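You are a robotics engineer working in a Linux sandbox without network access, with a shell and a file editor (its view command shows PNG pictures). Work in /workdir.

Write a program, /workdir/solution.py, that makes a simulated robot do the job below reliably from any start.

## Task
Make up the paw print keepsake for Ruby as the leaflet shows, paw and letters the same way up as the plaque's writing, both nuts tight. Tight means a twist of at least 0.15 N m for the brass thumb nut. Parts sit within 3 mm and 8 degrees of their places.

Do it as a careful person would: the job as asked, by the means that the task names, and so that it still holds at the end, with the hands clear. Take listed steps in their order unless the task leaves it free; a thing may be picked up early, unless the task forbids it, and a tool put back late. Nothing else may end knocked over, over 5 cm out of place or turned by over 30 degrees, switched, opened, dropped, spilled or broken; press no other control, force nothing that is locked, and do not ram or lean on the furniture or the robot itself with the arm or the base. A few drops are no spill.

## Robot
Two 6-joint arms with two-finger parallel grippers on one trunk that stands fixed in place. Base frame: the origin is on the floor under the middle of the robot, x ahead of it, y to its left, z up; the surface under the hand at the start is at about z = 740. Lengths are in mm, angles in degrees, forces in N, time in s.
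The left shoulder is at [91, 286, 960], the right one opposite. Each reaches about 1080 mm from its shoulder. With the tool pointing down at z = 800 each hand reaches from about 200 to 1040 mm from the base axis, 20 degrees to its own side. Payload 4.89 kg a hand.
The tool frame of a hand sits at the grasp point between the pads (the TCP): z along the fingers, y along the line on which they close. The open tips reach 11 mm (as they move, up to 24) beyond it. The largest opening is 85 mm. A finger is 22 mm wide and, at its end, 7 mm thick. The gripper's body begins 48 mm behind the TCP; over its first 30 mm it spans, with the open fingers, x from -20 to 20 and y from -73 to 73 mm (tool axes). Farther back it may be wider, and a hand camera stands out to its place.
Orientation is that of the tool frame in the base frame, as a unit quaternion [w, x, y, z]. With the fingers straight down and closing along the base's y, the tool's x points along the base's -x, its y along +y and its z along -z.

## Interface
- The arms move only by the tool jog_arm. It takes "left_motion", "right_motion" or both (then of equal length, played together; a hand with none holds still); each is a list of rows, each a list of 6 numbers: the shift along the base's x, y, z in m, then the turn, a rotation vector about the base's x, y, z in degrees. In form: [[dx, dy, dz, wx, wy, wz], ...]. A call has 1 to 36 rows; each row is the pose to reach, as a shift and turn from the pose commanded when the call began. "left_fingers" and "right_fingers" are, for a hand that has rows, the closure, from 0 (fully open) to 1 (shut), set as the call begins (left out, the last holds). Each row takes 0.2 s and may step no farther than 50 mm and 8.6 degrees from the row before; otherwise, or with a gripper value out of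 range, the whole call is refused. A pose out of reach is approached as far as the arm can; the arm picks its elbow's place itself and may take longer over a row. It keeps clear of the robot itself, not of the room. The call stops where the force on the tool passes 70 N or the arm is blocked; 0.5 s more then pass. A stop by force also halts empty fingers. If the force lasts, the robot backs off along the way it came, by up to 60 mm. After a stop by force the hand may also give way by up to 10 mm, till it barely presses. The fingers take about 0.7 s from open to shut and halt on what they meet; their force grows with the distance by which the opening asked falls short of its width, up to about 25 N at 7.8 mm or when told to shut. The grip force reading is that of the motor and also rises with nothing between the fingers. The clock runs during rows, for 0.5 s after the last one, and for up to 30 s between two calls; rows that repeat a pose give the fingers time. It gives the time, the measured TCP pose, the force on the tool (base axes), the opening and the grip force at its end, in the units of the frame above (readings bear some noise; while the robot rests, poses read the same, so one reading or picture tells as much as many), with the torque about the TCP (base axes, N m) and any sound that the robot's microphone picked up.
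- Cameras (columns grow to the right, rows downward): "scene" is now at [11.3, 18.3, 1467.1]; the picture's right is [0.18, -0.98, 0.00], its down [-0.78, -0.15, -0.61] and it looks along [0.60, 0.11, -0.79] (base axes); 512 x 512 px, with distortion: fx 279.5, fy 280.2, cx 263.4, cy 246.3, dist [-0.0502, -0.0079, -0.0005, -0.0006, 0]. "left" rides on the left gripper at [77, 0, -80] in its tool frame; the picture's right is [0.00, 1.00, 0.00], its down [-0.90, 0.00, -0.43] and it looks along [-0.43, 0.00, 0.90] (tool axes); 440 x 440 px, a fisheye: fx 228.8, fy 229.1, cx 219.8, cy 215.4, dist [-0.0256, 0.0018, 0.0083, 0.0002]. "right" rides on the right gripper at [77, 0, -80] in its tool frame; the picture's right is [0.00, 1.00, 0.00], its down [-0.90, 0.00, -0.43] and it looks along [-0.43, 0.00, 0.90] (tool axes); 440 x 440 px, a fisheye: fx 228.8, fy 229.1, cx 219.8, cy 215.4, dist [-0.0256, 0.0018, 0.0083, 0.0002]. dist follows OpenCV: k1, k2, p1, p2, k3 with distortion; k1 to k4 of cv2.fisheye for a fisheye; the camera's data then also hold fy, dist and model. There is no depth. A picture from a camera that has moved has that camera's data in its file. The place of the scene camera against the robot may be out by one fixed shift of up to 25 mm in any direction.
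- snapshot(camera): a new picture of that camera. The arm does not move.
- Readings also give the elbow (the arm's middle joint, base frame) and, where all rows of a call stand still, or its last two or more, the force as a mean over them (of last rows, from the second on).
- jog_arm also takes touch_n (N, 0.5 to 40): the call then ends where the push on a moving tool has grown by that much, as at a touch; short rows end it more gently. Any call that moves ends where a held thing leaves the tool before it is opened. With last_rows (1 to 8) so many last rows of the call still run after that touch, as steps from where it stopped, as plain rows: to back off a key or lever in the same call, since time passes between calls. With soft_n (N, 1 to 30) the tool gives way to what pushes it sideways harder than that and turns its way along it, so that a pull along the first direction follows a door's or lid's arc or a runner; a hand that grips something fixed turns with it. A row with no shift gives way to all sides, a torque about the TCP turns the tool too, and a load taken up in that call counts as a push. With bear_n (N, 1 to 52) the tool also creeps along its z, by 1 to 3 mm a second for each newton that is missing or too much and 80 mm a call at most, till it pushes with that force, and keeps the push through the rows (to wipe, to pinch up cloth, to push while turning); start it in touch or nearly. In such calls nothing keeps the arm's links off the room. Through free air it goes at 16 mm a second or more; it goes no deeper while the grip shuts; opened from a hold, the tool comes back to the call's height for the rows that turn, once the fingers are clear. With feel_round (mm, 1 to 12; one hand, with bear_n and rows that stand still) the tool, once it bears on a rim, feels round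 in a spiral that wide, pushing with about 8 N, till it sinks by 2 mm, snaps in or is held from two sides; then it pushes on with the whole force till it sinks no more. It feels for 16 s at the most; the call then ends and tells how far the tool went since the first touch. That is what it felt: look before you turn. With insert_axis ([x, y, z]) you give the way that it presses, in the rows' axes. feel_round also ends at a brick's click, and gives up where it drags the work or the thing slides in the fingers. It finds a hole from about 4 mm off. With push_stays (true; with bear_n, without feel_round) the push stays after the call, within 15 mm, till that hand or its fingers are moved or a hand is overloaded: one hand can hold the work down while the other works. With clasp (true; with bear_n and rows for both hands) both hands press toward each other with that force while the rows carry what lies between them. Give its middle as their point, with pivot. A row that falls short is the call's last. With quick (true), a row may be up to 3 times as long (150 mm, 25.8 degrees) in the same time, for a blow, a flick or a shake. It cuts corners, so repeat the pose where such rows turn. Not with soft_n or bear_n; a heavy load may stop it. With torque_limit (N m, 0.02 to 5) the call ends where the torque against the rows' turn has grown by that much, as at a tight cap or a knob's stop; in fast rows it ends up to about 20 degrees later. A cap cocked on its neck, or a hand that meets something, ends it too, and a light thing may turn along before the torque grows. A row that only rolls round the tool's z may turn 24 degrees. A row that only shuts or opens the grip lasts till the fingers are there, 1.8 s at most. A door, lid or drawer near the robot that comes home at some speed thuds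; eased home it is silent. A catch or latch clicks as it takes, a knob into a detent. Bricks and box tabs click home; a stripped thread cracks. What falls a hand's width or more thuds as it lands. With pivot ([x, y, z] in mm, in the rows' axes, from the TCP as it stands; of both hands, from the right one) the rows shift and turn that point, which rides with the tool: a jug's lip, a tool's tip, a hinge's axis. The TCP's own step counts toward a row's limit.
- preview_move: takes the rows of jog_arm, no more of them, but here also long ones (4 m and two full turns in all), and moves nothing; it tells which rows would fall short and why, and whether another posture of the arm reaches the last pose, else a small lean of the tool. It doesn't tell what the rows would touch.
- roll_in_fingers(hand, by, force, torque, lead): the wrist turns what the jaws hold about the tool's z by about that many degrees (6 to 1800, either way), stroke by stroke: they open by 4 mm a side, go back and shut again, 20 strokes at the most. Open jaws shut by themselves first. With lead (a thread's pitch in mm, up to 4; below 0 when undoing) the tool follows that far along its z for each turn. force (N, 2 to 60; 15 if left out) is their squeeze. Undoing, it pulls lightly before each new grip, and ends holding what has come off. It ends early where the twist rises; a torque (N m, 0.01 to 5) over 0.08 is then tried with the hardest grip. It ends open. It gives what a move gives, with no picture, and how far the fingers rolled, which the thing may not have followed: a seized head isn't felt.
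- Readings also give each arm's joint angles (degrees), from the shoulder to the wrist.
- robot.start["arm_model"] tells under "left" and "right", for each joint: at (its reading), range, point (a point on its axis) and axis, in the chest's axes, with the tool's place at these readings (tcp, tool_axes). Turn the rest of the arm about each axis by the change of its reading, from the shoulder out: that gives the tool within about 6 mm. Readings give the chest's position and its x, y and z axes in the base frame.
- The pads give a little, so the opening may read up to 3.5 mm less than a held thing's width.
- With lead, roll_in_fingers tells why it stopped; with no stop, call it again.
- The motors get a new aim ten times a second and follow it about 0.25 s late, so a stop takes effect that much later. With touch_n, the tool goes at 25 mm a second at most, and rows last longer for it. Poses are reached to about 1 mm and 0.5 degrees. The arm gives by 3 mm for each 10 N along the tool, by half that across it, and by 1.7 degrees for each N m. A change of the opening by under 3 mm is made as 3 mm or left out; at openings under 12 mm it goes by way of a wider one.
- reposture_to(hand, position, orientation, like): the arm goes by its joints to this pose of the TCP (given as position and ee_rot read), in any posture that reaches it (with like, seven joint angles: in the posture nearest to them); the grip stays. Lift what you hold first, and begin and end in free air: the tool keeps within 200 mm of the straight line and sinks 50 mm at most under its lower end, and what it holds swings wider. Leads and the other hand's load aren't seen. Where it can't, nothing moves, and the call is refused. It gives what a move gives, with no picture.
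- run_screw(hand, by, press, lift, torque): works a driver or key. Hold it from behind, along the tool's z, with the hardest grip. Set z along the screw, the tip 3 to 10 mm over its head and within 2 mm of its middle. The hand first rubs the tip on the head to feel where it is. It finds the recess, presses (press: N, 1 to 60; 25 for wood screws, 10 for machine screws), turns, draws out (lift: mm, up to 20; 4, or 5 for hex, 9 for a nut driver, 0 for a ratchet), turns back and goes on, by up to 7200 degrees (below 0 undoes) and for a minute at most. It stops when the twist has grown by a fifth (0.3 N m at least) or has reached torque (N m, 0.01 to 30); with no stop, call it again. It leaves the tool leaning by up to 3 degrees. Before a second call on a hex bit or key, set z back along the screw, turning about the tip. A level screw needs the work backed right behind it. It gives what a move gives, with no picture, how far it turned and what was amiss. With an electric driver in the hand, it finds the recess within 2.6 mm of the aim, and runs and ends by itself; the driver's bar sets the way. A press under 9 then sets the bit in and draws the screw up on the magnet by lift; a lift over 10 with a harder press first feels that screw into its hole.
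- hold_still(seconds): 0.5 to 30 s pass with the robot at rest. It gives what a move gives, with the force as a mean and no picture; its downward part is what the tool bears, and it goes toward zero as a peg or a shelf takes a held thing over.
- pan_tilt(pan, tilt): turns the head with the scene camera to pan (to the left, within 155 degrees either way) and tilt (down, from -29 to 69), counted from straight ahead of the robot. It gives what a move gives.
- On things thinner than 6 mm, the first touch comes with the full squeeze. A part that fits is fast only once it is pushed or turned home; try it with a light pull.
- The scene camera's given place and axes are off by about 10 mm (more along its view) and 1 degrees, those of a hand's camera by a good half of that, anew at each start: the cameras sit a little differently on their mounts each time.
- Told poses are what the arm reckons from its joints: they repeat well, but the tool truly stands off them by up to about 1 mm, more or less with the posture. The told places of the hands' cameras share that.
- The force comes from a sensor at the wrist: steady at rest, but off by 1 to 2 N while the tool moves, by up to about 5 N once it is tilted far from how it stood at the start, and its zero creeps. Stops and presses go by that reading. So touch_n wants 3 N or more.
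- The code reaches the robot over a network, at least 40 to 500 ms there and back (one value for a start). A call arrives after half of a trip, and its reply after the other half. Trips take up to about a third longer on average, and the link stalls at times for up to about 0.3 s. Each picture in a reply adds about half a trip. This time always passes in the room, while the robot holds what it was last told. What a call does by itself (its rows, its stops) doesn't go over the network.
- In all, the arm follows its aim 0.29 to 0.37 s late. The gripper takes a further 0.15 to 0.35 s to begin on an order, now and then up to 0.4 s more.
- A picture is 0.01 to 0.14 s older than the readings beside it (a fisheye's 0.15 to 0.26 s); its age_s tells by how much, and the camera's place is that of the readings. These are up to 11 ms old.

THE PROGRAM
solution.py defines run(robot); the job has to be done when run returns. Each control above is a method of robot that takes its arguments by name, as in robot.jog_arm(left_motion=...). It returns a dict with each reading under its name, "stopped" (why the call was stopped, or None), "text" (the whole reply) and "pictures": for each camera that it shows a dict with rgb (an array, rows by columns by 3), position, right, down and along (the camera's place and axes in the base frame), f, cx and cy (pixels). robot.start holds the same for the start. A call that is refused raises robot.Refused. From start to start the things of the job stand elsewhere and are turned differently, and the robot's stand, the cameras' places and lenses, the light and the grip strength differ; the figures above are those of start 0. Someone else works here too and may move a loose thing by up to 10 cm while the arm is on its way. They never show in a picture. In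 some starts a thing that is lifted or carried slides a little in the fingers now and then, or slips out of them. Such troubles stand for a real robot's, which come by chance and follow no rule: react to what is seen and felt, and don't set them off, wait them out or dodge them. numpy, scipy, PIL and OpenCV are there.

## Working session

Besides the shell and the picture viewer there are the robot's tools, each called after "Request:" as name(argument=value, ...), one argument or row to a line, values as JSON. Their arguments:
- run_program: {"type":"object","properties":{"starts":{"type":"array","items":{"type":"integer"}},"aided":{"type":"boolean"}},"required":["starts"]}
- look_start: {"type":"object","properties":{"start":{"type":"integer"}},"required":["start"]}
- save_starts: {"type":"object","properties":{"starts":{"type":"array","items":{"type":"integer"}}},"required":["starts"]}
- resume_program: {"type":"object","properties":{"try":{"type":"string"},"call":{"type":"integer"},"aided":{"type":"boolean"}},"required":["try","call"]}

Start 0 reads:
t: 0.0
left_position: [594.1, 407.1, 1077.2]
left_ee_rot: [0.0, 0.0, 1.0, 0.0]
left_force: [0.0, 0.0, 0.0]
left_torque: [0.0, 0.0, 0.0]
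left_finger_gap: 85.2
left_gripper_force: 0.0
left_joint angles: [-13.2, 4.1, 0.0, 95.5, 99.5, 90.0, -13.2]
left_elbow: [91.0, 420.3, 1384.2]
right_position: [629.5, -239.6, 982.4]
right_ee_rot: [0.0, 0.0, 1.0, 0.0]
right_force: [0.0, 0.0, 0.0]
right_torque: [0.0, 0.0, 0.0]
right_finger_gap: 85.2
right_gripper_force: 0.0
right_joint angles: [4.6, 16.1, 0.0, 95.5, 111.6, 90.0, 4.6]
right_elbow: [176.8, -403.9, 1368.0]
chest position: [0.1, -0.1, 960.1]
chest axes: [[1.0, -0.0004, 0.0], [0.0004, 1.0, 0.0], [0.0, 0.0, 1.0]]
head pan, tilt: [10.7, 52.5]
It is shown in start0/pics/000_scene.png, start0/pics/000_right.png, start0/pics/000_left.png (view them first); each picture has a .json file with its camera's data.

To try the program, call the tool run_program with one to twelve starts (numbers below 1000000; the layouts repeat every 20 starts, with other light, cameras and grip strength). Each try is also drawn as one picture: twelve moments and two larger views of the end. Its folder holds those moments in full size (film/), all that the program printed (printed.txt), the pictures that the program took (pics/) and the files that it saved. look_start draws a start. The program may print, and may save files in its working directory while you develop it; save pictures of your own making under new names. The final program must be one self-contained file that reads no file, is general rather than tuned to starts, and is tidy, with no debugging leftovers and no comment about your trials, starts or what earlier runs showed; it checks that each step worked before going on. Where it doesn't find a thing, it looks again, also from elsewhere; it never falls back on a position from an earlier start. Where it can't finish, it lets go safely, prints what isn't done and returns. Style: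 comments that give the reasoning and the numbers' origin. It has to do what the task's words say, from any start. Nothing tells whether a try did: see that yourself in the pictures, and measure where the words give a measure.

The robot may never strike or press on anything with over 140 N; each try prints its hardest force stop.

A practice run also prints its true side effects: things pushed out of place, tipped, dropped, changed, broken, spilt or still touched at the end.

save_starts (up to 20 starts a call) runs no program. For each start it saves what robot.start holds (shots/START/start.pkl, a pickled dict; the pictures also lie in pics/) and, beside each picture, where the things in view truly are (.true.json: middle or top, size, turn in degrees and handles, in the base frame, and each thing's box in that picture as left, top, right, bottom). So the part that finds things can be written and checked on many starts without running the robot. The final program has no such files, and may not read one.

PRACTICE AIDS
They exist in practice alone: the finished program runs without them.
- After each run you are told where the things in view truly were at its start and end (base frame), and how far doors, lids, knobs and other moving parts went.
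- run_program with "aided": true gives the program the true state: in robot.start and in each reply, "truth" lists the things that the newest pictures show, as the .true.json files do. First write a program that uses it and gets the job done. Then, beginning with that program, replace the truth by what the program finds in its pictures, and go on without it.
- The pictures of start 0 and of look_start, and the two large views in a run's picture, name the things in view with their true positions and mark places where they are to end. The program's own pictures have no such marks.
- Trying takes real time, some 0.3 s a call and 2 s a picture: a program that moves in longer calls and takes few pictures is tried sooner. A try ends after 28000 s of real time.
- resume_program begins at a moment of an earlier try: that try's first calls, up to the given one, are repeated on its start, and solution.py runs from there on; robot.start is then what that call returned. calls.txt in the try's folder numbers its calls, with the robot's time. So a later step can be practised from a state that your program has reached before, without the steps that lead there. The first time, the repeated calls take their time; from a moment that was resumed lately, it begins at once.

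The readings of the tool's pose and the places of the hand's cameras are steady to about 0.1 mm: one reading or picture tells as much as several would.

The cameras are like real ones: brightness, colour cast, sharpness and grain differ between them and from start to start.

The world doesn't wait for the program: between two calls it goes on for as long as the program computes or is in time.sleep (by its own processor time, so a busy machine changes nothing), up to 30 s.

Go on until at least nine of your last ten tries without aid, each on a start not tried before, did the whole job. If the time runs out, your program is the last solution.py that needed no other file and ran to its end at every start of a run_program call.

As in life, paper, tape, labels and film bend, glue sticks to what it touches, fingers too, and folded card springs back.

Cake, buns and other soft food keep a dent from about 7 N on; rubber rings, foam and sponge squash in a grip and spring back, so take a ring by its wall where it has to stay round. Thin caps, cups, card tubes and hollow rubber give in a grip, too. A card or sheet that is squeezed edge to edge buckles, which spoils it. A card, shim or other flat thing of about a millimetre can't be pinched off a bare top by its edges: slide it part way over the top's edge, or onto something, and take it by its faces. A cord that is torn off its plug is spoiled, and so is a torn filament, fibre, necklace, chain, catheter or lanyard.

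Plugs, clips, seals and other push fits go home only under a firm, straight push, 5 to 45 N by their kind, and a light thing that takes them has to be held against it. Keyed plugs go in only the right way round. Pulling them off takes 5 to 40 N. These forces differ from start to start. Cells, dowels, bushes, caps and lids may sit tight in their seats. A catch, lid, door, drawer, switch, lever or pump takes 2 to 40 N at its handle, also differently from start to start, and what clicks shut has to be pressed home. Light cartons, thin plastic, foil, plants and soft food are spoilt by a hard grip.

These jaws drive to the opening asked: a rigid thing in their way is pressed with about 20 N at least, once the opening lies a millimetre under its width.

```bash
cd /workdir; ls -laR . | head -50; cat start0/pics/*.json; nproc; python3 -c "import cv2, scipy, numpy; print(cv2.__version__, scipy.__version__, numpy.__version__)"
```

```text
.:
total 16
drwxr-xr-x  4 agent agent 4096 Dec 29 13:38 .
drwxr-xr-x 22 root  root  4096 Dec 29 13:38 ..
drwxr-xr-x  2 agent agent 4096 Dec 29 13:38 pics
drwxr-xr-x  3 agent agent 4096 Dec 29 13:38 start0

./pics:
total 8
drwxr-xr-x 2 agent agent 4096 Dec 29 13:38 .
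drwxr-xr-x 4 agent agent 4096 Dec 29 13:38 ..

./start0:
total 12
drwxr-xr-x 3 agent agent 4096 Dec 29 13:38 .
drwxr-xr-x 4 agent agent 4096 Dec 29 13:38 ..
drwxr-xr-x 2 agent agent 4096 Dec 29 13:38 pics

./start0/pics:
total 968
drwxr-xr-x 2 agent agent   4096 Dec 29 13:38 .
drwxr-xr-x 3 agent agent   4096 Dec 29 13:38 ..
-rw-r--r-- 1 agent agent    269 Jan  1  1970 000_left.json
-rw-r--r-- 1 agent agent 261239 Jan  1  1970 000_left.png
-rw-r--r-- 1 agent agent    271 Jan  1  1970 000_right.json
-rw-r--r-- 1 agent agent 304382 Jan  1  1970 000_right.png
-rw-r--r-- 1 agent agent    274 Jan  1  1970 000_scene.json
-rw-r--r-- 1 agent agent 399204 Jan  1  1970 000_scene.png
{"position": [517.9, 406.9, 1157.1], "right": [0.0018, 1.0, -0.0005], "down": [0.9024, -0.0014, 0.431], "along": [0.431, -0.0012, -0.9024], "f": 228.8, "cx": 219.8, "cy": 215.4, "fy": 229.1, "dist": [-0.0256, 0.0018, 0.0083, 0.0002], "model": "fisheye", "age_s": 0.186}{"position": [552.6, -239.5, 1062.1], "right": [0.0008, 1.0, -0.001], "down": [0.9024, -0.0003, 0.4309], "along": [0.4309, -0.0012, -0.9024], "f": 228.8, "cx": 219.8, "cy": 215.4, "fy": 229.1, "dist": [-0.0256, 0.0018, 0.0083, 0.0002], "model": "fisheye", "age_s": 0.185}{"position": [11.3, 18.3, 1467.1], "right": [0.185, -0.9827, 0.0], "down": [-0.7794, -0.1467, -0.6091], "along": [0.5986, 0.1127, -0.7931], "f": 279.5, "cx": 263.4, "cy": 246.3, "fy": 280.2, "dist": [-0.0502, -0.0079, -0.0005, -0.0006, 0], "model": "radial", "age_s": 0.025}2
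4.12.0 1.16.1 2.3.5
```

View /workdir/start0/pics/000_scene.png

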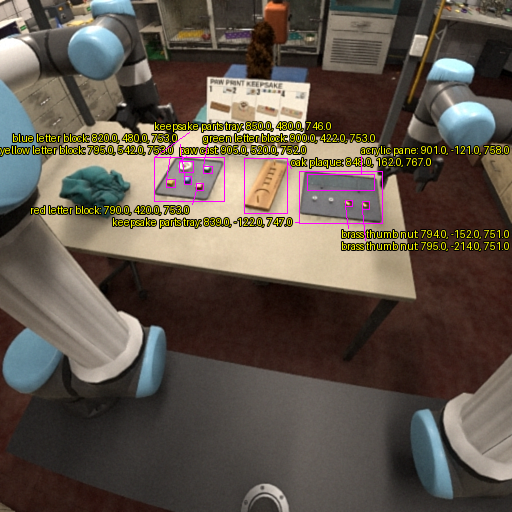

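View /workdir/start0/pics/000_right.png

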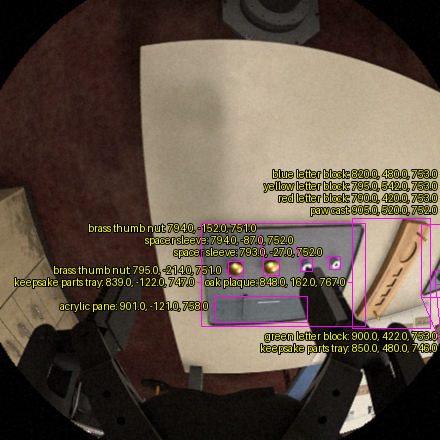

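View /workdir/start0/pics/000_left.png

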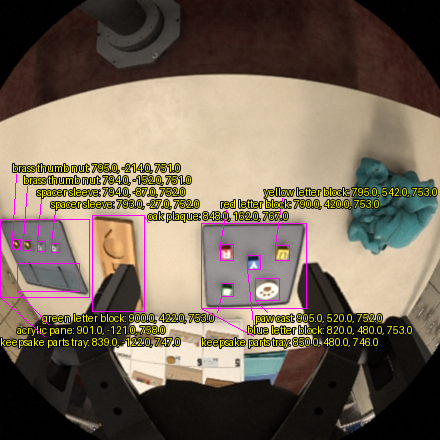

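Request:
save_starts(
  starts=[0,1,2,3,4,5,6,7,8,9,10,11,12,13,14,15,16,17,18,19],
)

```text
shots/0: start.pkl, pics/000_scene.true.json, pics/000_right.true.json, pics/000_left.true.json
shots/1: start.pkl, pics/000_scene.true.json, pics/000_right.true.json, pics/000_left.true.json
shots/2: start.pkl, pics/000_scene.true.json, pics/000_right.true.json, pics/000_left.true.json
shots/3: start.pkl, pics/000_scene.true.json, pics/000_right.true.json, pics/000_left.true.json
shots/4: start.pkl, pics/000_scene.true.json, pics/000_right.true.json, pics/000_left.true.json
shots/5: start.pkl, pics/000_scene.true.json, pics/000_right.true.json, pics/000_left.true.json
shots/6: start.pkl, pics/000_scene.true.json, pics/000_right.true.json, pics/000_left.true.json
shots/7: start.pkl, pics/000_scene.true.json, pics/000_right.true.json, pics/000_left.true.json
shots/8: start.pkl, pics/000_scene.true.json, pics/000_right.true.json, pics/000_left.true.json
shots/9: start.pkl, pics/000_scene.true.json, pics/000_right.true.json, pics/000_left.true.json
shots/10: start.pkl, pics/000_scene.true.json, pics/000_right.true.json, pics/000_left.true.json
shots/11: start.pkl, pics/000_scene.true.json, pics/000_right.true.json, pics/000_left.true.json
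shots/12: start.pkl, pics/000_scene.true.json, pics/000_right.true.json, pics/000_left.true.json
shots/13: start.pkl, pics/000_scene.true.json, pics/000_right.true.json, pics/000_left.true.json
shots/14: start.pkl, pics/000_scene.true.json, pics/000_right.true.json, pics/000_left.true.json
shots/15: start.pkl, pics/000_scene.true.json, pics/000_right.true.json, pics/000_left.true.json
shots/16: start.pkl, pics/000_scene.true.json, pics/000_right.true.json, pics/000_left.true.json
shots/17: start.pkl, pics/000_scene.true.json, pics/000_right.true.json, pics/000_left.true.json
shots/18: start.pkl, pics/000_scene.true.json, pics/000_right.true.json, pics/000_left.true.json
shots/19: start.pkl, pics/000_scene.true.json, pics/000_right.true.json, pics/000_left.true.json
```

```bash
cd /workdir; ls shots/0 shots/0/pics; cat shots/0/pics/000_scene.true.json; echo; python3 -c "
import pickle
s=pickle.load(open('shots/0/start.pkl','rb'))
for k,v in s.items():
    if k=='pictures':
        for c,p in v.items(): print(c,{a:(b if a!='rgb' else b.shape) for a,b in p.items()})
    else: print(k,':',v)
"
```

```text
shots/0:
pics
start.pkl

shots/0/pics:
000_left.json
000_left.png
000_left.true.json
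000_right.json
000_right.png
000_right.true.json
000_scene.json
000_scene.png
000_scene.true.json
{"time_s": 0.0, "things": [{"name": "oak plaque", "centre": [848.0, 162.0, 767.0], "size": [270.0, 96.0, 53.0], "yaw": -7.0, "tilt": 0, "foot_top_z": [740.0, 793.0], "box": [244, 158, 287, 213]}, {"name": "paw cast", "centre": [905.0, 520.0, 752.0], "size": [56.0, 56.0, 17.0], "yaw": -90.0, "tilt": 0, "foot_top_z": [744.0, 761.0], "box": [179, 161, 193, 172]}, {"name": "red letter block", "centre": [790.0, 420.0, 753.0], "size": [24.0, 24.0, 19.0], "yaw": -82.0, "tilt": 0, "foot_top_z": [744.0, 763.0], "box": [196, 183, 203, 190]}, {"name": "yellow letter block", "centre": [795.0, 542.0, 753.0], "size": [24.0, 24.0, 19.0], "yaw": -96.0, "tilt": 0, "foot_top_z": [744.0, 763.0], "box": [166, 179, 175, 187]}, {"name": "green letter block", "centre": [900.0, 422.0, 753.0], "size": [24.0, 24.0, 19.0], "yaw": -100.0, "tilt": 0, "foot_top_z": [744.0, 763.0], "box": [203, 166, 212, 173]}, {"name": "blue letter block", "centre": [820.0, 480.0, 753.0], "size": [24.0, 24.0, 19.0], "yaw": -85.0, "tilt": 0, "foot_top_z": [744.0, 763.0], "box": [184, 176, 191, 184]}, {"name": "acrylic pane", "centre": [901.0, -121.0, 758.0], "size": [256.0, 58.0, 8.0], "yaw": -89.0, "tilt": 0, "foot_top_z": [754.0, 762.0], "box": [307, 174, 374, 190]}, {"name": "spacer sleeve", "centre": [793.0, -27.0, 752.0], "size": [16.0, 16.0, 16.0], "yaw": -89.0, "tilt": 0, "foot_top_z": [744.0, 760.0]}, {"name": "spacer sleeve", "centre": [794.0, -87.0, 752.0], "size": [16.0, 16.0, 16.0], "yaw": -89.0, "tilt": 0, "foot_top_z": [744.0, 760.0]}, {"name": "brass thumb nut", "centre": [794.0, -152.0, 751.0], "size": [27.0, 27.0, 14.0], "yaw": -89.0, "tilt": 0, "foot_top_z": [744.0, 758.0], "box": [345, 200, 352, 206]},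 {"name": "brass thumb nut", "centre": [795.0, -214.0, 751.0], "size": [27.0, 27.0, 14.0], "yaw": -89.0, "tilt": 0, "foot_top_z": [744.0, 758.0], "box": [362, 201, 369, 209]}, {"name": "keepsake parts tray", "centre": [839.0, -122.0, 747.0], "size": [290.0, 240.0, 14.0], "yaw": -89.0, "tilt": 0, "foot_top_z": [740.0, 754.0], "box": [299, 171, 382, 223]}, {"name": "keepsake parts tray", "centre": [850.0, 480.0, 746.0], "size": [220.0, 240.0, 12.0], "yaw": -90.0, "tilt": 0, "foot_top_z": [740.0, 752.0], "box": [154, 157, 224, 201]}]}
stopped : None
text : t: 0.0
left_position: [594.1, 407.1, 1077.2]
left_ee_rot: [0.0, 0.0, 1.0, 0.0]
left_force: [0.0, 0.0, 0.0]
left_torque: [0.0, 0.0, 0.0]
left_finger_gap: 85.2
left_gripper_force: 0.0
left_joint angles: [-13.2, 4.1, 0.0, 95.5, 99.5, 90.0, -13.2]
left_elbow: [91.0, 420.3, 1384.2]
right_position: [629.5, -239.6, 982.4]
right_ee_rot: [0.0, 0.0, 1.0, 0.0]
right_force: [0.0, 0.0, 0.0]
right_torque: [0.0, 0.0, 0.0]
right_finger_gap: 85.2
right_gripper_force: 0.0
right_joint angles: [4.6, 16.1, 0.0, 95.5, 111.6, 90.0, 4.6]
right_elbow: [176.8, -403.9, 1368.0]
chest position: [0.1, -0.1, 960.1]
chest axes: [[1.0, -0.0004, 0.0], [0.0004, 1.0, 0.0], [0.0, 0.0, 1.0]]
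head pan, tilt: [10.7, 52.5]
t : 0.0
left_position : [594.1, 407.1, 1077.2]
left_ee_rot : [0.0, 0.0, 1.0, 0.0]
left_force : [0.0, 0.0, 0.0]
left_torque : [0.0, 0.0, 0.0]
left_finger_gap : 85.2
left_gripper_force : 0.0
left_joint angles : [-13.2, 4.1, 0.0, 95.5, 99.5, 90.0, -13.2]
left_elbow : [91.0, 420.3, 1384.2]
right_position : [629.5, -239.6, 982.4]
right_ee_rot : [0.0, 0.0, 1.0, 0.0]
right_force : [0.0, 0.0, 0.0]
right_torque : [0.0, 0.0, 0.0]
right_finger_gap : 85.2
right_gripper_force : 0.0
right_joint angles : [4.6, 16.1, 0.0, 95.5, 111.6, 90.0, 4.6]
right_elbow : [176.8, -403.9, 1368.0]
chest position : [0.1, -0.1, 960.1]
chest axes : [[1.0, -0.0004, 0.0], [0.0004, 1.0, 0.0], [0.0, 0.0, 1.0]]
head pan, tilt : [10.7, 52.5]
scene {'position': array([  11.3,   18.3, 1467.1]), 'right': array([ 0.185 , -0.9827,  0.    ]), 'down': array([-0.7794, -0.1467, -0.6091]), 'along': array([ 0.5986,  0.1127, -0.7931]), 'f': 279.5, 'cx': 263.4, 'cy': 246.3, 'fy': 280.2, 'dist': array([-0.0502, -0.0079, -0.0005, -0.0006,  0.    ]), 'model': 'radial', 'age_s': 0.025, 'rgb': (512, 512, 3)}
right {'position': array([ 552.6, -239.5, 1062.1]), 'right': array([ 8.e-04,  1.e+00, -1.e-03]), 'down': array([ 9.024e-01, -3.000e-04,  4.309e-01]), 'along': array([ 0.4309, -0.0012, -0.9024]), 'f': 228.8, 'cx': 219.8, 'cy': 215.4, 'fy': 229.1, 'dist': array([-0.0256,  0.0018,  0.0083,  0.0002]), 'model': 'fisheye', 'age_s': 0.185, 'rgb': (440, 440, 3)}
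left {'position': array([ 517.9,  406.9, 1157.1]), 'right': array([ 1.8e-03,  1.0e+00, -5.0e-04]), 'down': array([ 0.9024, -0.0014,  0.431 ]), 'along': array([ 0.431 , -0.0012, -0.9024]), 'f': 228.8, 'cx': 219.8, 'cy': 215.4, 'fy': 229.1, 'dist': array([-0.0256,  0.0018,  0.0083,  0.0002]), 'model': 'fisheye', 'age_s': 0.186, 'rgb': (440, 440, 3)}
arm_model : {'left': {'at': [-13.15, 4.05, 0.0, 95.46, 99.54, 90.01, -13.17], 'range': [[-170.0, 170.0], [-95.0, 112.0], [0.0, 0.0], [2.0, 164.0], [-66.0, 273.0], [-170.0, 170.0], [-175.0, 175.0]], 'point': [[60.0, 420.0, 0.0], [91.4, 285.6, 0.0], [91.4, 285.6, 0.0], [90.8, 420.0, 423.9], [467.3, 508.0, 359.2], [496.2, 384.3, 359.2], [593.6, 407.1, 259.2]], 'axis': [[0.0, 0.0, -1.0], [-0.2275, 0.9738, 0.0], [0.0, 0.0, 0.0], [-0.2275, 0.9738, 0.0], [0.2275, -0.9738, 0.0], [0.9738, 0.2275, 0.0006], [-0.0005, -0.0003, 1.0]], 'slides': [False, False, False, False, False, False, False], 'tcp': [593.7, 407.1, 117.2], 'tool_axes': [[-1.0, 0.0004, -0.0005], [0.0004, 1.0, 0.0003], [0.0005, 0.0003, -1.0]]}, 'right': {'at': [4.64, 16.07, 0.0, 95.47, 111.56, 90.0, 4.62], 'range': [[-170.0, 170.0], [-95.0, 112.0], [0.0, 0.0], [2.0, 164.0], [-66.0, 273.0], [-170.0, 170.0], [-175.0, 175.0]], 'point': [[60.0, -420.0, 0.0], [48.8, -282.5, 0.0], [48.8, -282.5, 0.0], [176.7, -403.5, 408.4], [540.1, -374.0, 264.4], [529.8, -247.4, 264.4], [629.5, -239.3, 164.4]], 'axis': [[0.0, 0.0, 1.0], [-0.081, 0.9967, 0.0], [0.0, 0.0, 0.0], [-0.081, 0.9967, 0.0], [0.081, -0.9967, 0.0], [-0.9967, -0.081, -0.0002], [0.0002, 0.0, -1.0]], 'slides': [False, False, False, False, False, False, False], 'tcp': [629.6, -239.3, 22.4], 'tool_axes': [[-1.0, -0.0005, -0.0002], [-0.0005, 1.0, 0.0], [0.0002, 0.0, -1.0]]}}
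```

```bash
cd /workdir; mkdir -p tmp; python3 -c "
import pickle, numpy as np, cv2
ims=[]
for i in range(20):
    s=pickle.load(open(f'shots/{i}/start.pkl','rb'))
    im=s['pictures']['scene']['rgb'][40:300].copy()
    cv2.putText(im,str(i),(5,25),0,0.9,(255,255,0),2)
    ims.append(im)
g=np.vstack([np.hstack(ims[r*3:r*3+3]) for r in range(4)])
cv2.imwrite('tmp/a.png',g[...,::-1])
ims.append(ims[0]*0)
g=np.vstack([np.hstack(ims[12+r*3:12+r*3+3]) for r in range(3)])
cv2.imwrite('tmp/b.png',g[...,::-1])
"
```

```text
(no output)
```

View /workdir/tmp/a.png

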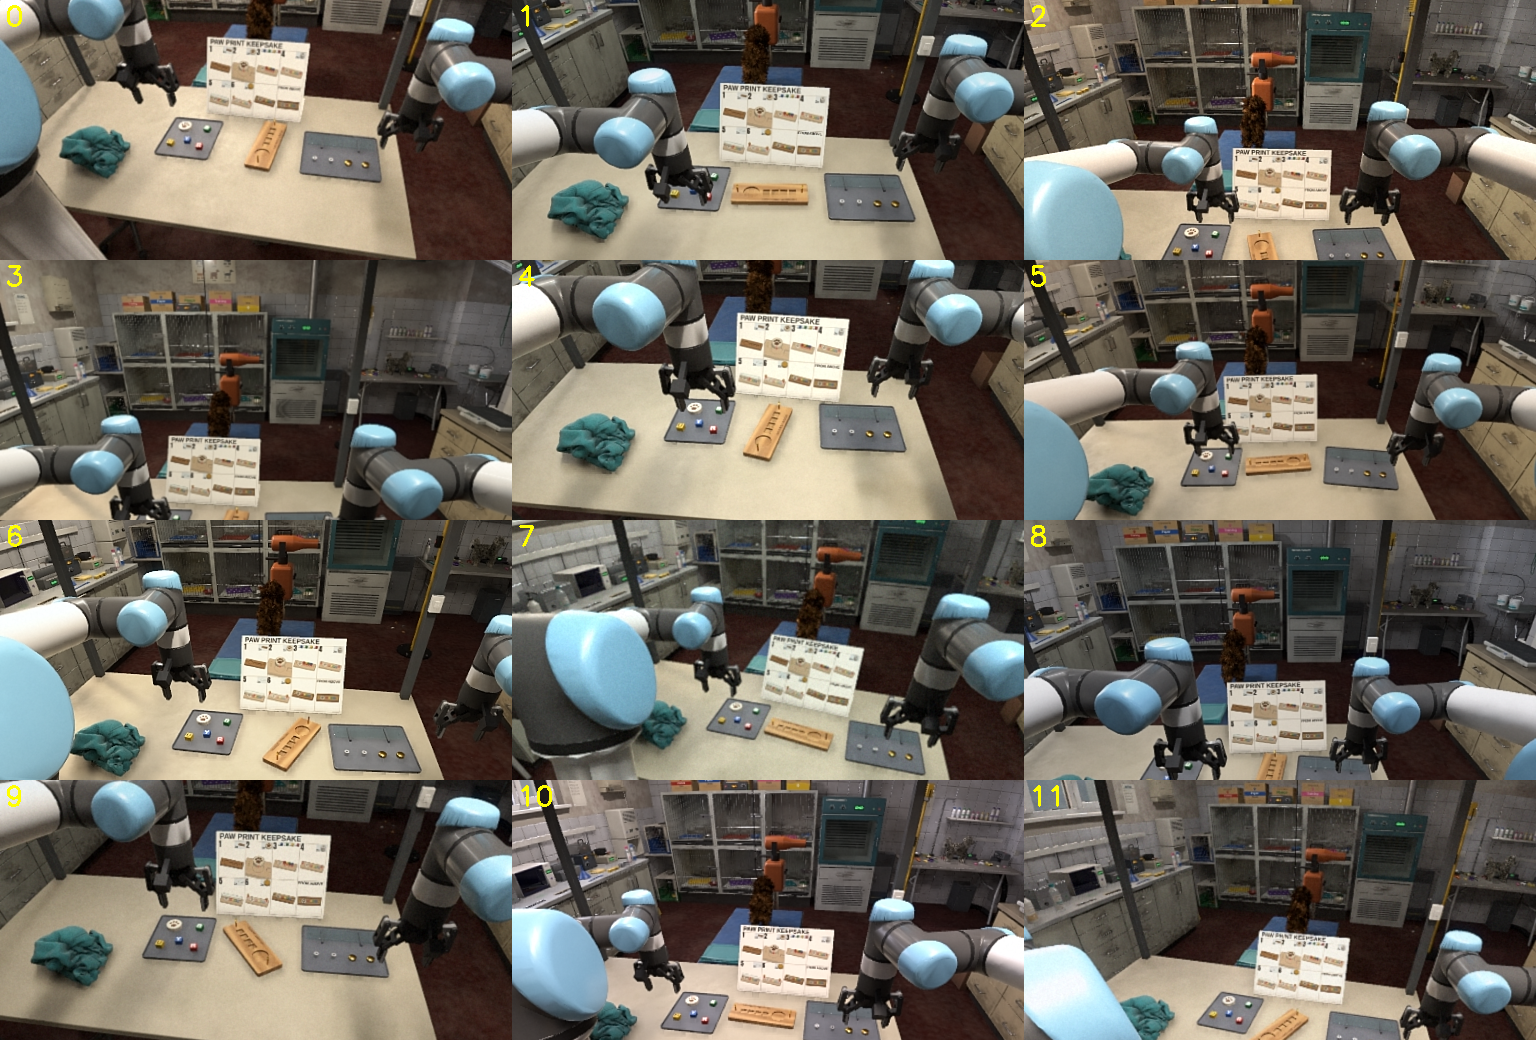

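View /workdir/tmp/b.png

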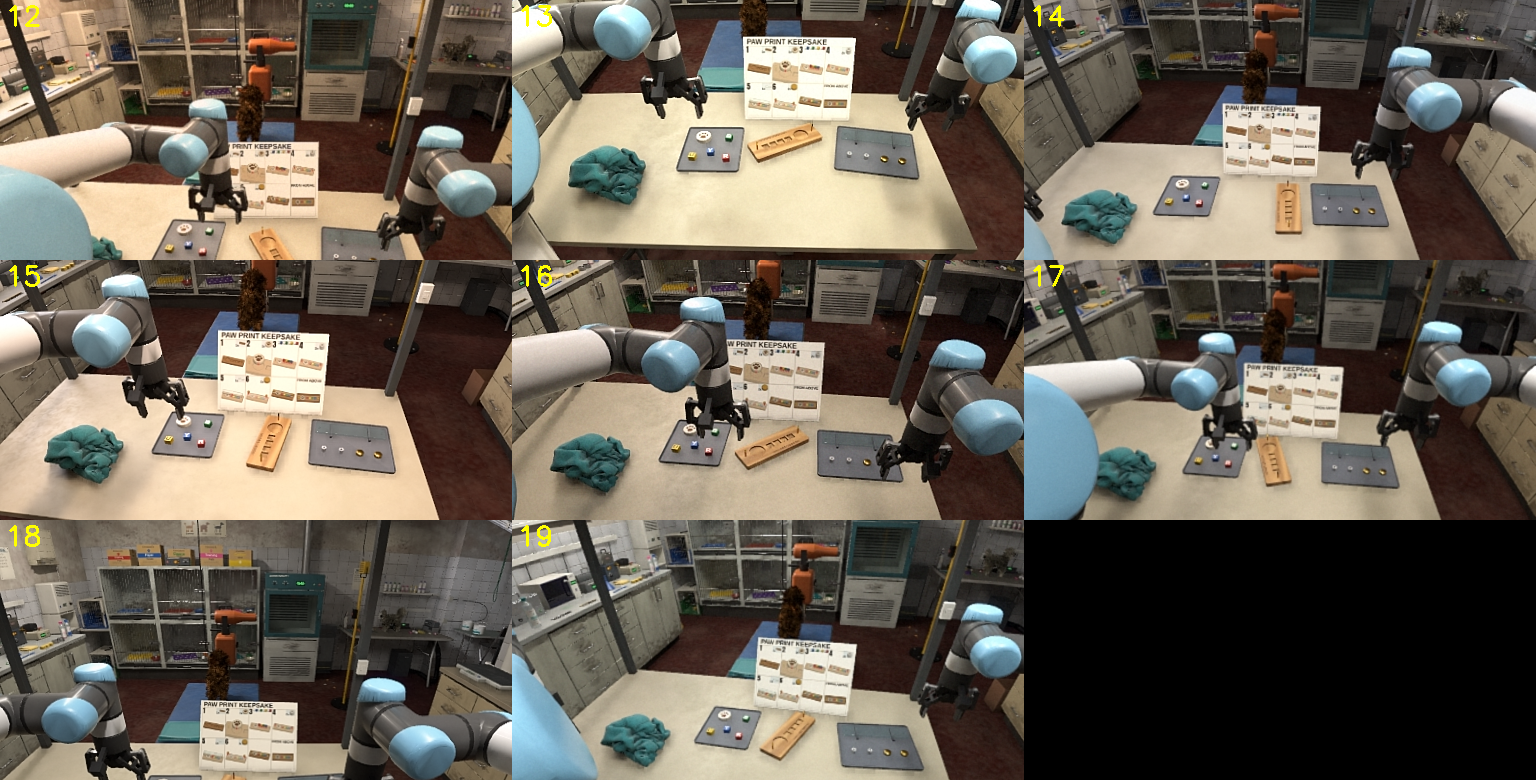

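```bash
cd /workdir; python3 -c "
import json,pickle
for i in range(20):
    t=json.load(open(f'shots/{i}/pics/000_scene.true.json'))['things']
    s=pickle.load(open(f'shots/{i}/start.pkl','rb'))
    print(i, 'L',s['left_position'],'R',s['right_position'],s['head pan, tilt'],s['chest position'])
    print('   ', '; '.join('%s %d,%d,%d y%d'%(x['name'].replace(' letter block','').replace('keepsake parts ','').replace('brass thumb ','').replace(' sleeve',''),*x['centre'],x['yaw']) for x in t))
    if i<6: print('   ', set((x['name'],tuple(x['size'])) for x in t))
"
```

```text
0 L [594.1, 407.1, 1077.2] R [629.5, -239.6, 982.4] [10.7, 52.5] [0.1, -0.1, 960.1]
    oak plaque 848,162,767 y-7; paw cast 905,520,752 y-90; red 790,420,753 y-82; yellow 795,542,753 y-96; green 900,422,753 y-100; blue 820,480,753 y-85; acrylic pane 901,-121,758 y-89; spacer 793,-27,752 y-89; spacer 794,-87,752 y-89; nut 794,-152,751 y-89; nut 795,-214,751 y-89; tray 839,-122,747 y-89; tray 850,480,746 y-90
    {('brass thumb nut', (27.0, 27.0, 14.0)), ('green letter block', (24.0, 24.0, 19.0)), ('red letter block', (24.0, 24.0, 19.0)), ('keepsake parts tray', (290.0, 240.0, 14.0)), ('keepsake parts tray', (220.0, 240.0, 12.0)), ('acrylic pane', (256.0, 58.0, 8.0)), ('paw cast', (56.0, 56.0, 17.0)), ('oak plaque', (270.0, 96.0, 53.0)), ('spacer sleeve', (16.0, 16.0, 16.0)), ('blue letter block', (24.0, 24.0, 19.0)), ('yellow letter block', (24.0, 24.0, 19.0))}
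1 L [536.0, 275.1, 985.3] R [654.6, -292.4, 1023.8] [4.4, 44.5] [0.0, -0.1, 959.9]
    oak plaque 826,102,767 y-87; paw cast 905,420,752 y-90; red 790,320,753 y-82; yellow 795,442,753 y-96; green 900,322,753 y-100; blue 820,380,753 y-85; acrylic pane 909,-241,758 y-88; spacer 799,-151,752 y-88; spacer 801,-211,752 y-88; nut 804,-276,751 y-88; nut 806,-337,751 y-88; tray 847,-244,747 y-88; tray 850,380,746 y-90
    {('brass thumb nut', (27.0, 27.0, 14.0)), ('green letter block', (24.0, 24.0, 19.0)), ('red letter block', (24.0, 24.0, 19.0)), ('keepsake parts tray', (290.0, 240.0, 14.0)), ('keepsake parts tray', (220.0, 240.0, 12.0)), ('acrylic pane', (256.0, 58.0, 8.0)), ('paw cast', (56.0, 56.0, 17.0)), ('oak plaque', (270.0, 96.0, 53.0)), ('spacer sleeve', (16.0, 16.0, 16.0)), ('blue letter block', (24.0, 24.0, 19.0)), ('yellow letter block', (24.0, 24.0, 19.0))}
2 L [699.7, 243.0, 989.2] R [625.9, -178.1, 1054.6] [2.5, 34.2] [-0.1, -0.0, 960.1]
    oak plaque 779,113,767 y-165; paw cast 905,420,752 y-90; red 790,320,753 y-82; yellow 795,442,753 y-96; green 900,322,753 y-100; blue 820,380,753 y-85; acrylic pane 911,-217,758 y-85; spacer 795,-132,752 y-85; spacer 801,-192,752 y-85; nut 807,-257,751 y-85; nut 813,-319,751 y-85; tray 850,380,746 y-90; tray 849,-223,747 y-85
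    {('brass thumb nut', (27.0, 27.0, 14.0)), ('green letter block', (24.0, 24.0, 19.0)), ('red letter block', (24.0, 24.0, 19.0)), ('keepsake parts tray', (290.0, 240.0, 14.0)), ('keepsake parts tray', (220.0, 240.0, 12.0)), ('acrylic pane', (256.0, 58.0, 8.0)), ('paw cast', (56.0, 56.0, 17.0)), ('oak plaque', (270.0, 96.0, 53.0)), ('spacer sleeve', (16.0, 16.0, 16.0)), ('blue letter block', (24.0, 24.0, 19.0)), ('yellow letter block', (24.0, 24.0, 19.0))}
3 L [603.0, 322.8, 1005.2] R [526.9, -191.5, 1020.6] [1.6, 29.4] [-0.1, 0.1, 960.1]
    oak plaque 876,137,767 y-7; paw cast 955,470,752 y-90; red 840,370,753 y-82; yellow 845,492,753 y-96; green 950,372,753 y-100; blue 870,430,753 y-85; acrylic pane 960,-140,758 y-87; spacer 849,-50,752 y-87; spacer 852,-110,752 y-87; nut 855,-175,751 y-87; nut 858,-237,751 y-87; tray 900,430,746 y-90
    {('brass thumb nut', (27.0, 27.0, 14.0)), ('green letter block', (24.0, 24.0, 19.0)), ('red letter block', (24.0, 24.0, 19.0)), ('keepsake parts tray', (220.0, 240.0, 12.0)), ('acrylic pane', (256.0, 58.0, 8.0)), ('paw cast', (56.0, 56.0, 17.0)), ('oak plaque', (270.0, 96.0, 53.0)), ('spacer sleeve', (16.0, 16.0, 16.0)), ('blue letter block', (24.0, 24.0, 19.0)), ('yellow letter block', (24.0, 24.0, 19.0))}
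4 L [513.7, 224.0, 1079.7] R [673.1, -217.5, 1022.8] [5.0, 50.5] [0.1, 0.0, 960.0]
    oak plaque 806,120,767 y-13; paw cast 905,420,752 y-90; red 790,320,753 y-82; yellow 795,442,753 y-96; green 900,322,753 y-100; blue 820,380,753 y-85; acrylic pane 920,-202,758 y-89; spacer 811,-109,752 y-89; spacer 812,-169,752 y-89; nut 814,-234,751 y-89; nut 815,-296,751 y-89; tray 858,-203,747 y-89
    {('brass thumb nut', (27.0, 27.0, 14.0)), ('green letter block', (24.0, 24.0, 19.0)), ('red letter block', (24.0, 24.0, 19.0)), ('keepsake parts tray', (290.0, 240.0, 14.0)), ('acrylic pane', (256.0, 58.0, 8.0)), ('paw cast', (56.0, 56.0, 17.0)), ('oak plaque', (270.0, 96.0, 53.0)), ('spacer sleeve', (16.0, 16.0, 16.0)), ('blue letter block', (24.0, 24.0, 19.0)), ('yellow letter block', (24.0, 24.0, 19.0))}
5 L [647.8, 223.3, 1014.4] R [626.4, -338.0, 993.5] [0.5, 40.4] [-0.0, -0.0, 959.9]
    oak plaque 905,58,767 y97; paw cast 956,372,752 y-89; red 842,270,753 y-81; yellow 846,392,753 y-95; green 952,274,753 y-99; blue 872,331,753 y-84; acrylic pane 955,-290,758 y-98; spacer 862,-181,752 y-98; spacer 854,-241,752 y-98; nut 845,-305,751 y-98; nut 836,-366,751 y-98; tray 893,-281,747 y-98; tray 902,331,746 y-89
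    {('brass thumb nut', (27.0, 27.0, 14.0)), ('green letter block', (24.0, 24.0, 19.0)), ('red letter block', (24.0, 24.0, 19.0)), ('keepsake parts tray', (290.0, 240.0, 14.0)), ('keepsake parts tray', (220.0, 240.0, 12.0)), ('acrylic pane', (256.0, 58.0, 8.0)), ('paw cast', (56.0, 56.0, 17.0)), ('oak plaque', (270.0, 96.0, 53.0)), ('spacer sleeve', (16.0, 16.0, 16.0)), ('blue letter block', (24.0, 24.0, 19.0)), ('yellow letter block', (24.0, 24.0, 19.0))}
6 L [668.0, 335.9, 1059.4] R [687.8, -371.2, 995.2] [8.7, 38.6] [-0.1, -0.2, 959.8]
    oak plaque 874,54,767 y155; paw cast 955,420,752 y-90; red 840,320,753 y-82; yellow 845,442,753 y-96; green 950,322,753 y-100; blue 870,380,753 y-85; acrylic pane 957,-220,758 y-85; spacer 842,-135,752 y-85; spacer 847,-194,752 y-85; nut 853,-259,751 y-85; nut 858,-321,751 y-85; tray 895,-225,747 y-85; tray 900,380,746 y-90
7 L [684.8, 403.0, 1027.1] R [544.1, -133.7, 1090.4] [16.2, 40.5] [-0.1, 0.2, 959.9]Traceback (most recent call last):
  File "<string>", line 7, in <module>
    print('   ', '; '.join('%s %d,%d,%d y%d'%(x['name'].replace(' letter block','').replace('keepsake parts ','').replace('brass thumb ','').replace(' sleeve',''),*x['centre'],x['yaw']) for x in t))
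                 ~~~~~~~~~^^^^^^^^^^^^^^^^^^^^^^^^^^^^^^^^^^^^^^^^^^^^^^^^^^^^^^^^^^^^^^^^^^^^^^^^^^^^^^^^^^^^^^^^^^^^^^^^^^^^^^^^^^^^^^^^^^^^^^^^^^^^^^^^^^^^^^^^^^^^^^^^^^^^^^^^^^^^^^^^^^^^^^^^^^^
  File "<string>", line 7, in <genexpr>
    print('   ', '; '.join('%s %d,%d,%d y%d'%(x['name'].replace(' letter block','').replace('keepsake parts ','').replace('brass thumb ','').replace(' sleeve',''),*x['centre'],x['yaw']) for x in t))
                                                                                                                                                                                ~^^^^^^^
KeyError: 'yaw'
```

```bash
cd /workdir; python3 -c "
import json,pickle
for i in range(20):
    T={}
    for c in ['scene','left','right']:
        for x in json.load(open(f'shots/{i}/pics/000_{c}.true.json'))['things']:
            if 'yaw' in x: T[(x['name'],tuple(x['centre']))]=x
            else: print('   noyaw',c,x)
    t=[x for x in T.values() if x['name'] in ('oak plaque','keepsake parts tray','acrylic pane','paw cast')]
    print(i, '; '.join('%s %d,%d,%d y%d'%(x['name'].replace(' letter block','').replace('keepsake parts ','').replace('brass thumb ','').replace(' sleeve',''),*x['centre'],x['yaw']) for x in t))
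    print('     ',[(x['name'][:3],x['yaw']) for x in T.values() if 'letter' in x['name']], set(x['name'] for x in T.values())-set(['oak plaque','keepsake parts tray','acrylic pane','paw cast','red letter block','blue letter block','green letter block','yellow letter block','spacer sleeve','brass thumb nut']))
"
```

```text
0 oak plaque 848,162,767 y-7; paw cast 905,520,752 y-90; acrylic pane 901,-121,758 y-89; tray 839,-122,747 y-89; tray 850,480,746 y-90
      [('red', -82.0), ('yel', -96.0), ('gre', -100.0), ('blu', -85.0)] set()
1 oak plaque 826,102,767 y-87; paw cast 905,420,752 y-90; acrylic pane 909,-241,758 y-88; tray 847,-244,747 y-88; tray 850,380,746 y-90
      [('red', -82.0), ('yel', -96.0), ('gre', -100.0), ('blu', -85.0)] set()
2 oak plaque 779,113,767 y-165; paw cast 905,420,752 y-90; acrylic pane 911,-217,758 y-85; tray 850,380,746 y-90; tray 849,-223,747 y-85
      [('red', -82.0), ('yel', -96.0), ('gre', -100.0), ('blu', -85.0)] set()
3 oak plaque 876,137,767 y-7; paw cast 955,470,752 y-90; acrylic pane 960,-140,758 y-87; tray 900,430,746 y-90
      [('red', -82.0), ('yel', -96.0), ('gre', -100.0), ('blu', -85.0)] set()
4 oak plaque 806,120,767 y-13; paw cast 905,420,752 y-90; acrylic pane 920,-202,758 y-89; tray 858,-203,747 y-89
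      [('red', -82.0), ('yel', -96.0), ('gre', -100.0), ('blu', -85.0)] set()
5 oak plaque 905,58,767 y97; paw cast 956,372,752 y-89; acrylic pane 955,-290,758 y-98; tray 893,-281,747 y-98; tray 902,331,746 y-89
      [('red', -81.0), ('yel', -95.0), ('gre', -99.0), ('blu', -84.0)] set()
6 oak plaque 874,54,767 y155; paw cast 955,420,752 y-90; acrylic pane 957,-220,758 y-85; tray 895,-225,747 y-85; tray 900,380,746 y-90
      [('red', -82.0), ('yel', -96.0), ('gre', -100.0), ('blu', -85.0)] set()
   noyaw scene {'name': 'teal t-shirt', 'centre': [734.0, 746.0, 786.0], 'corners': [[829.0, 666.0, 745.0], [852.0, 792.0, 750.0], [648.0, 833.0, 808.0], [632.0, 651.0, 755.0]], 'top_z': 881.0, 'own_corners': [[691.0, 647.0, 742.0], [710.0, 680.0, 741.0], [774.0, 649.0, 770.0], [760.0, 650.0, 744.0]], 'lies_open': 0.13, 'neck': [756.0, 805.0, 819.0], 'box': [128, 220, 176, 270]}
   noyaw left {'name': 'teal t-shirt', 'centre': [734.0, 746.0, 786.0], 'corners': [[829.0, 666.0, 745.0], [852.0, 792.0, 750.0], [648.0, 833.0, 808.0], [632.0, 651.0, 755.0]], 'top_z': 881.0, 'own_corners': [[691.0, 647.0, 742.0], [710.0, 680.0, 741.0], [774.0, 649.0, 770.0], [760.0, 650.0, 744.0]], 'lies_open': 0.13, 'neck': [756.0, 805.0, 819.0], 'box': [339, 135, 448, 257]}
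   noyaw right {'name': 'teal t-shirt', 'centre': [734.0, 746.0, 786.0], 'corners': [[829.0, 666.0, 745.0], [852.0, 792.0, 750.0], [648.0, 833.0, 808.0], [632.0, 651.0, 755.0]], 'top_z': 881.0, 'own_corners': [[691.0, 647.0, 742.0], [710.0, 680.0, 741.0], [774.0, 649.0, 770.0], [760.0, 650.0, 744.0]], 'lies_open': 0.13, 'neck': [756.0, 805.0, 819.0], 'box': [438, 201, 476, 267]}
7 oak plaque 866,172,767 y83; paw cast 959,484,752 y-90; acrylic pane 962,-167,758 y-89; tray 904,443,746 y-90
      [('red', -82.0), ('yel', -96.0), ('gre', -100.0), ('blu', -85.0)] set()
8 oak plaque 890,58,767 y-9; paw cast 960,484,752 y-92; acrylic pane 951,-194,758 y-97; tray 889,-187,747 y-97
      [('red', -84.0), ('yel', -98.0), ('gre', -102.0), ('blu', -87.0)] set()
9 oak plaque 826,123,767 y37; paw cast 903,423,752 y-88; acrylic pane 919,-198,758 y-89; tray 849,381,746 y-88
      [('red', -80.0), ('yel', -94.0), ('gre', -98.0), ('blu', -83.0)] set()
   noyaw scene {'name': 'teal t-shirt', 'centre': [684.0, 796.0, 786.0], 'corners': [[779.0, 716.0, 745.0], [802.0, 842.0, 750.0], [598.0, 883.0, 808.0], [582.0, 701.0, 755.0]], 'top_z': 881.0, 'own_corners': [[641.0, 697.0, 742.0], [660.0, 730.0, 741.0], [724.0, 699.0, 770.0], [710.0, 700.0, 744.0]], 'lies_open': 0.13, 'neck': [706.0, 855.0, 819.0], 'box': [77, 261, 126, 315]}
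   noyaw left {'name': 'teal t-shirt', 'centre': [684.0, 796.0, 786.0], 'corners': [[779.0, 716.0, 745.0], [802.0, 842.0, 750.0], [598.0, 883.0, 808.0], [582.0, 701.0, 755.0]], 'top_z': 881.0, 'own_corners': [[641.0, 697.0, 742.0], [660.0, 730.0, 741.0], [724.0, 699.0, 770.0], [710.0, 700.0, 744.0]], 'lies_open': 0.13, 'neck': [706.0, 855.0, 819.0], 'box': [335, 117, 457, 251]}
   noyaw right {'name': 'teal t-shirt', 'centre': [684.0, 796.0, 786.0], 'corners': [[779.0, 716.0, 745.0], [802.0, 842.0, 750.0], [598.0, 883.0, 808.0], [582.0, 701.0, 755.0]], 'top_z': 881.0, 'own_corners': [[641.0, 697.0, 742.0], [660.0, 730.0, 741.0], [724.0, 699.0, 770.0], [710.0, 700.0, 744.0]], 'lies_open': 0.13, 'neck': [706.0, 855.0, 819.0], 'box': [459, 199, 476, 261]}
10 oak plaque 857,197,767 y87; paw cast 905,520,752 y-90; acrylic pane 922,-122,758 y-91; tray 850,480,746 y-90; tray 860,-122,747 y-91
      [('red', -82.0), ('yel', -96.0), ('gre', -100.0), ('blu', -85.0)] set()
11 oak plaque 827,243,767 y-27; paw cast 959,516,752 y-92; acrylic pane 949,-86,758 y-89; tray 887,-86,747 y-89
      [('red', -84.0), ('yel', -98.0), ('gre', -102.0), ('blu', -87.0)] set()
12 oak plaque 795,66,767 y-152; paw cast 905,420,752 y-90; acrylic pane 903,-243,758 y-94; tray 841,-239,747 y-94; tray 850,380,746 y-90
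      [('red', -82.0), ('yel', -96.0), ('gre', -100.0), ('blu', -85.0)] set()
   noyaw scene {'name': 'teal t-shirt', 'centre': [684.0, 596.0, 786.0], 'corners': [[779.0, 516.0, 745.0], [802.0, 642.0, 750.0], [598.0, 683.0, 808.0], [582.0, 501.0, 755.0]], 'top_z': 881.0, 'own_corners': [[641.0, 498.0, 742.0], [660.0, 530.0, 741.0], [724.0, 500.0, 770.0], [709.0, 500.0, 744.0]], 'lies_open': 0.13, 'neck': [705.0, 655.0, 819.0], 'box': [56, 185, 134, 245]}
   noyaw left {'name': 'teal t-shirt', 'centre': [684.0, 596.0, 786.0], 'corners': [[779.0, 516.0, 745.0], [802.0, 642.0, 750.0], [598.0, 683.0, 808.0], [582.0, 501.0, 755.0]], 'top_z': 881.0, 'own_corners': [[641.0, 498.0, 742.0], [660.0, 530.0, 741.0], [724.0, 500.0, 770.0], [709.0, 500.0, 744.0]], 'lies_open': 0.13, 'neck': [705.0, 655.0, 819.0], 'box': [326, 135, 436, 254]}
   noyaw right {'name': 'teal t-shirt', 'centre': [684.0, 596.0, 786.0], 'corners': [[779.0, 516.0, 745.0], [802.0, 642.0, 750.0], [598.0, 683.0, 808.0], [582.0, 501.0, 755.0]], 'top_z': 881.0, 'own_corners': [[641.0, 498.0, 742.0], [660.0, 530.0, 741.0], [724.0, 500.0, 770.0], [709.0, 500.0, 744.0]], 'lies_open': 0.13, 'neck': [705.0, 655.0, 819.0]}
13 oak plaque 884,10,767 y119; paw cast 905,320,752 y-90; acrylic pane 908,-330,758 y-99; tray 846,-320,747 y-99; tray 850,280,746 y-90
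      [('red', -82.0), ('yel', -96.0), ('gre', -100.0), ('blu', -85.0)] set()
   noyaw scene {'name': 'teal t-shirt', 'centre': [684.0, 696.0, 786.0], 'corners': [[779.0, 616.0, 745.0], [802.0, 742.0, 750.0], [598.0, 783.0, 808.0], [582.0, 601.0, 755.0]], 'top_z': 881.0, 'own_corners': [[641.0, 597.0, 742.0], [660.0, 630.0, 741.0], [724.0, 599.0, 770.0], [710.0, 600.0, 744.0]], 'lies_open': 0.13, 'neck': [706.0, 755.0, 819.0], 'box': [37, 229, 114, 284]}
   noyaw left {'name': 'teal t-shirt', 'centre': [684.0, 696.0, 786.0], 'corners': [[779.0, 616.0, 745.0], [802.0, 742.0, 750.0], [598.0, 783.0, 808.0], [582.0, 601.0, 755.0]], 'top_z': 881.0, 'own_corners': [[641.0, 597.0, 742.0], [660.0, 630.0, 741.0], [724.0, 599.0, 770.0], [710.0, 600.0, 744.0]], 'lies_open': 0.13, 'neck': [706.0, 755.0, 819.0], 'box': [209, 243, 300, 332]}
   noyaw right {'name': 'teal t-shirt', 'centre': [684.0, 696.0, 786.0], 'corners': [[779.0, 616.0, 745.0], [802.0, 742.0, 750.0], [598.0, 783.0, 808.0], [582.0, 601.0, 755.0]], 'top_z': 881.0, 'own_corners': [[641.0, 597.0, 742.0], [660.0, 630.0, 741.0], [724.0, 599.0, 770.0], [710.0, 600.0, 744.0]], 'lies_open': 0.13, 'neck': [706.0, 755.0, 819.0], 'box': [459, 177, 476, 242]}
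14 oak plaque 807,12,767 y-176; paw cast 906,467,752 y-88; acrylic pane 909,-223,758 y-88; tray 847,-225,747 y-88
      [('red', -80.0), ('yel', -94.0), ('gre', -98.0), ('blu', -83.0)] set()
15 oak plaque 831,76,767 y170; paw cast 905,420,752 y-90; acrylic pane 911,-214,758 y-93; tray 850,380,746 y-90
      [('red', -82.0), ('yel', -96.0), ('gre', -100.0), ('blu', -85.0)] set()
16 oak plaque 848,95,767 y-51; paw cast 905,420,752 y-90; acrylic pane 903,-214,758 y-90; tray 841,-214,747 y-90; tray 850,380,746 y-90
      [('red', -82.0), ('yel', -96.0), ('gre', -100.0), ('blu', -85.0)] set()
17 oak plaque 842,153,767 y-162; paw cast 905,420,752 y-90; acrylic pane 921,-188,758 y-90; tray 850,380,746 y-90; tray 859,-188,747 y-90
      [('red', -82.0), ('yel', -96.0), ('gre', -100.0), ('blu', -85.0)] set()
   noyaw scene {'name': 'teal t-shirt', 'centre': [734.0, 646.0, 786.0], 'corners': [[829.0, 566.0, 745.0], [852.0, 692.0, 750.0], [648.0, 733.0, 808.0], [632.0, 551.0, 755.0]], 'top_z': 881.0, 'own_corners': [[691.0, 547.0, 742.0], [710.0, 580.0, 741.0], [774.0, 549.0, 770.0], [760.0, 550.0, 744.0]], 'lies_open': 0.13, 'neck': [756.0, 705.0, 819.0], 'box': [12, 312, 99, 376]}
   noyaw left {'name': 'teal t-shirt', 'centre': [734.0, 646.0, 786.0], 'corners': [[829.0, 566.0, 745.0], [852.0, 692.0, 750.0], [648.0, 733.0, 808.0], [632.0, 551.0, 755.0]], 'top_z': 881.0, 'own_corners': [[691.0, 547.0, 742.0], [710.0, 580.0, 741.0], [774.0, 549.0, 770.0], [760.0, 550.0, 744.0]], 'lies_open': 0.13, 'neck': [756.0, 705.0, 819.0], 'box': [322, 160, 426, 273]}
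   noyaw right {'name': 'teal t-shirt', 'centre': [734.0, 646.0, 786.0], 'corners': [[829.0, 566.0, 745.0], [852.0, 692.0, 750.0], [648.0, 733.0, 808.0], [632.0, 551.0, 755.0]], 'top_z': 881.0, 'own_corners': [[691.0, 547.0, 742.0], [710.0, 580.0, 741.0], [774.0, 549.0, 770.0], [760.0, 550.0, 744.0]], 'lies_open': 0.13, 'neck': [756.0, 705.0, 819.0], 'box': [436, 219, 476, 288]}
18 oak plaque 877,110,767 y-17; paw cast 956,362,752 y-90; acrylic pane 963,-251,758 y-85; tray 901,321,746 y-90
      [('red', -82.0), ('yel', -96.0), ('gre', -100.0), ('blu', -85.0)] set()
   noyaw scene {'name': 'teal t-shirt', 'centre': [684.0, 696.0, 786.0], 'corners': [[779.0, 616.0, 745.0], [802.0, 742.0, 750.0], [598.0, 783.0, 808.0], [582.0, 601.0, 755.0]], 'top_z': 881.0, 'own_corners': [[641.0, 597.0, 742.0], [660.0, 630.0, 741.0], [724.0, 599.0, 770.0], [710.0, 600.0, 744.0]], 'lies_open': 0.13, 'neck': [706.0, 755.0, 819.0], 'box': [88, 234, 159, 287]}
   noyaw left {'name': 'teal t-shirt', 'centre': [684.0, 696.0, 786.0], 'corners': [[779.0, 616.0, 745.0], [802.0, 742.0, 750.0], [598.0, 783.0, 808.0], [582.0, 601.0, 755.0]], 'top_z': 881.0, 'own_corners': [[641.0, 597.0, 742.0], [660.0, 630.0, 741.0], [724.0, 599.0, 770.0], [710.0, 600.0, 744.0]], 'lies_open': 0.13, 'neck': [706.0, 755.0, 819.0], 'box': [205, 254, 312, 346]}
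   noyaw right {'name': 'teal t-shirt', 'centre': [684.0, 696.0, 786.0], 'corners': [[779.0, 616.0, 745.0], [802.0, 742.0, 750.0], [598.0, 783.0, 808.0], [582.0, 601.0, 755.0]], 'top_z': 881.0, 'own_corners': [[641.0, 597.0, 742.0], [660.0, 630.0, 741.0], [724.0, 599.0, 770.0], [710.0, 600.0, 744.0]], 'lies_open': 0.13, 'neck': [706.0, 755.0, 819.0]}
19 oak plaque 843,128,767 y-23; paw cast 905,420,752 y-90; acrylic pane 908,-206,758 y-84; tray 846,-213,747 y-84
      [('red', -82.0), ('yel', -96.0), ('gre', -100.0), ('blu', -85.0)] set()
```

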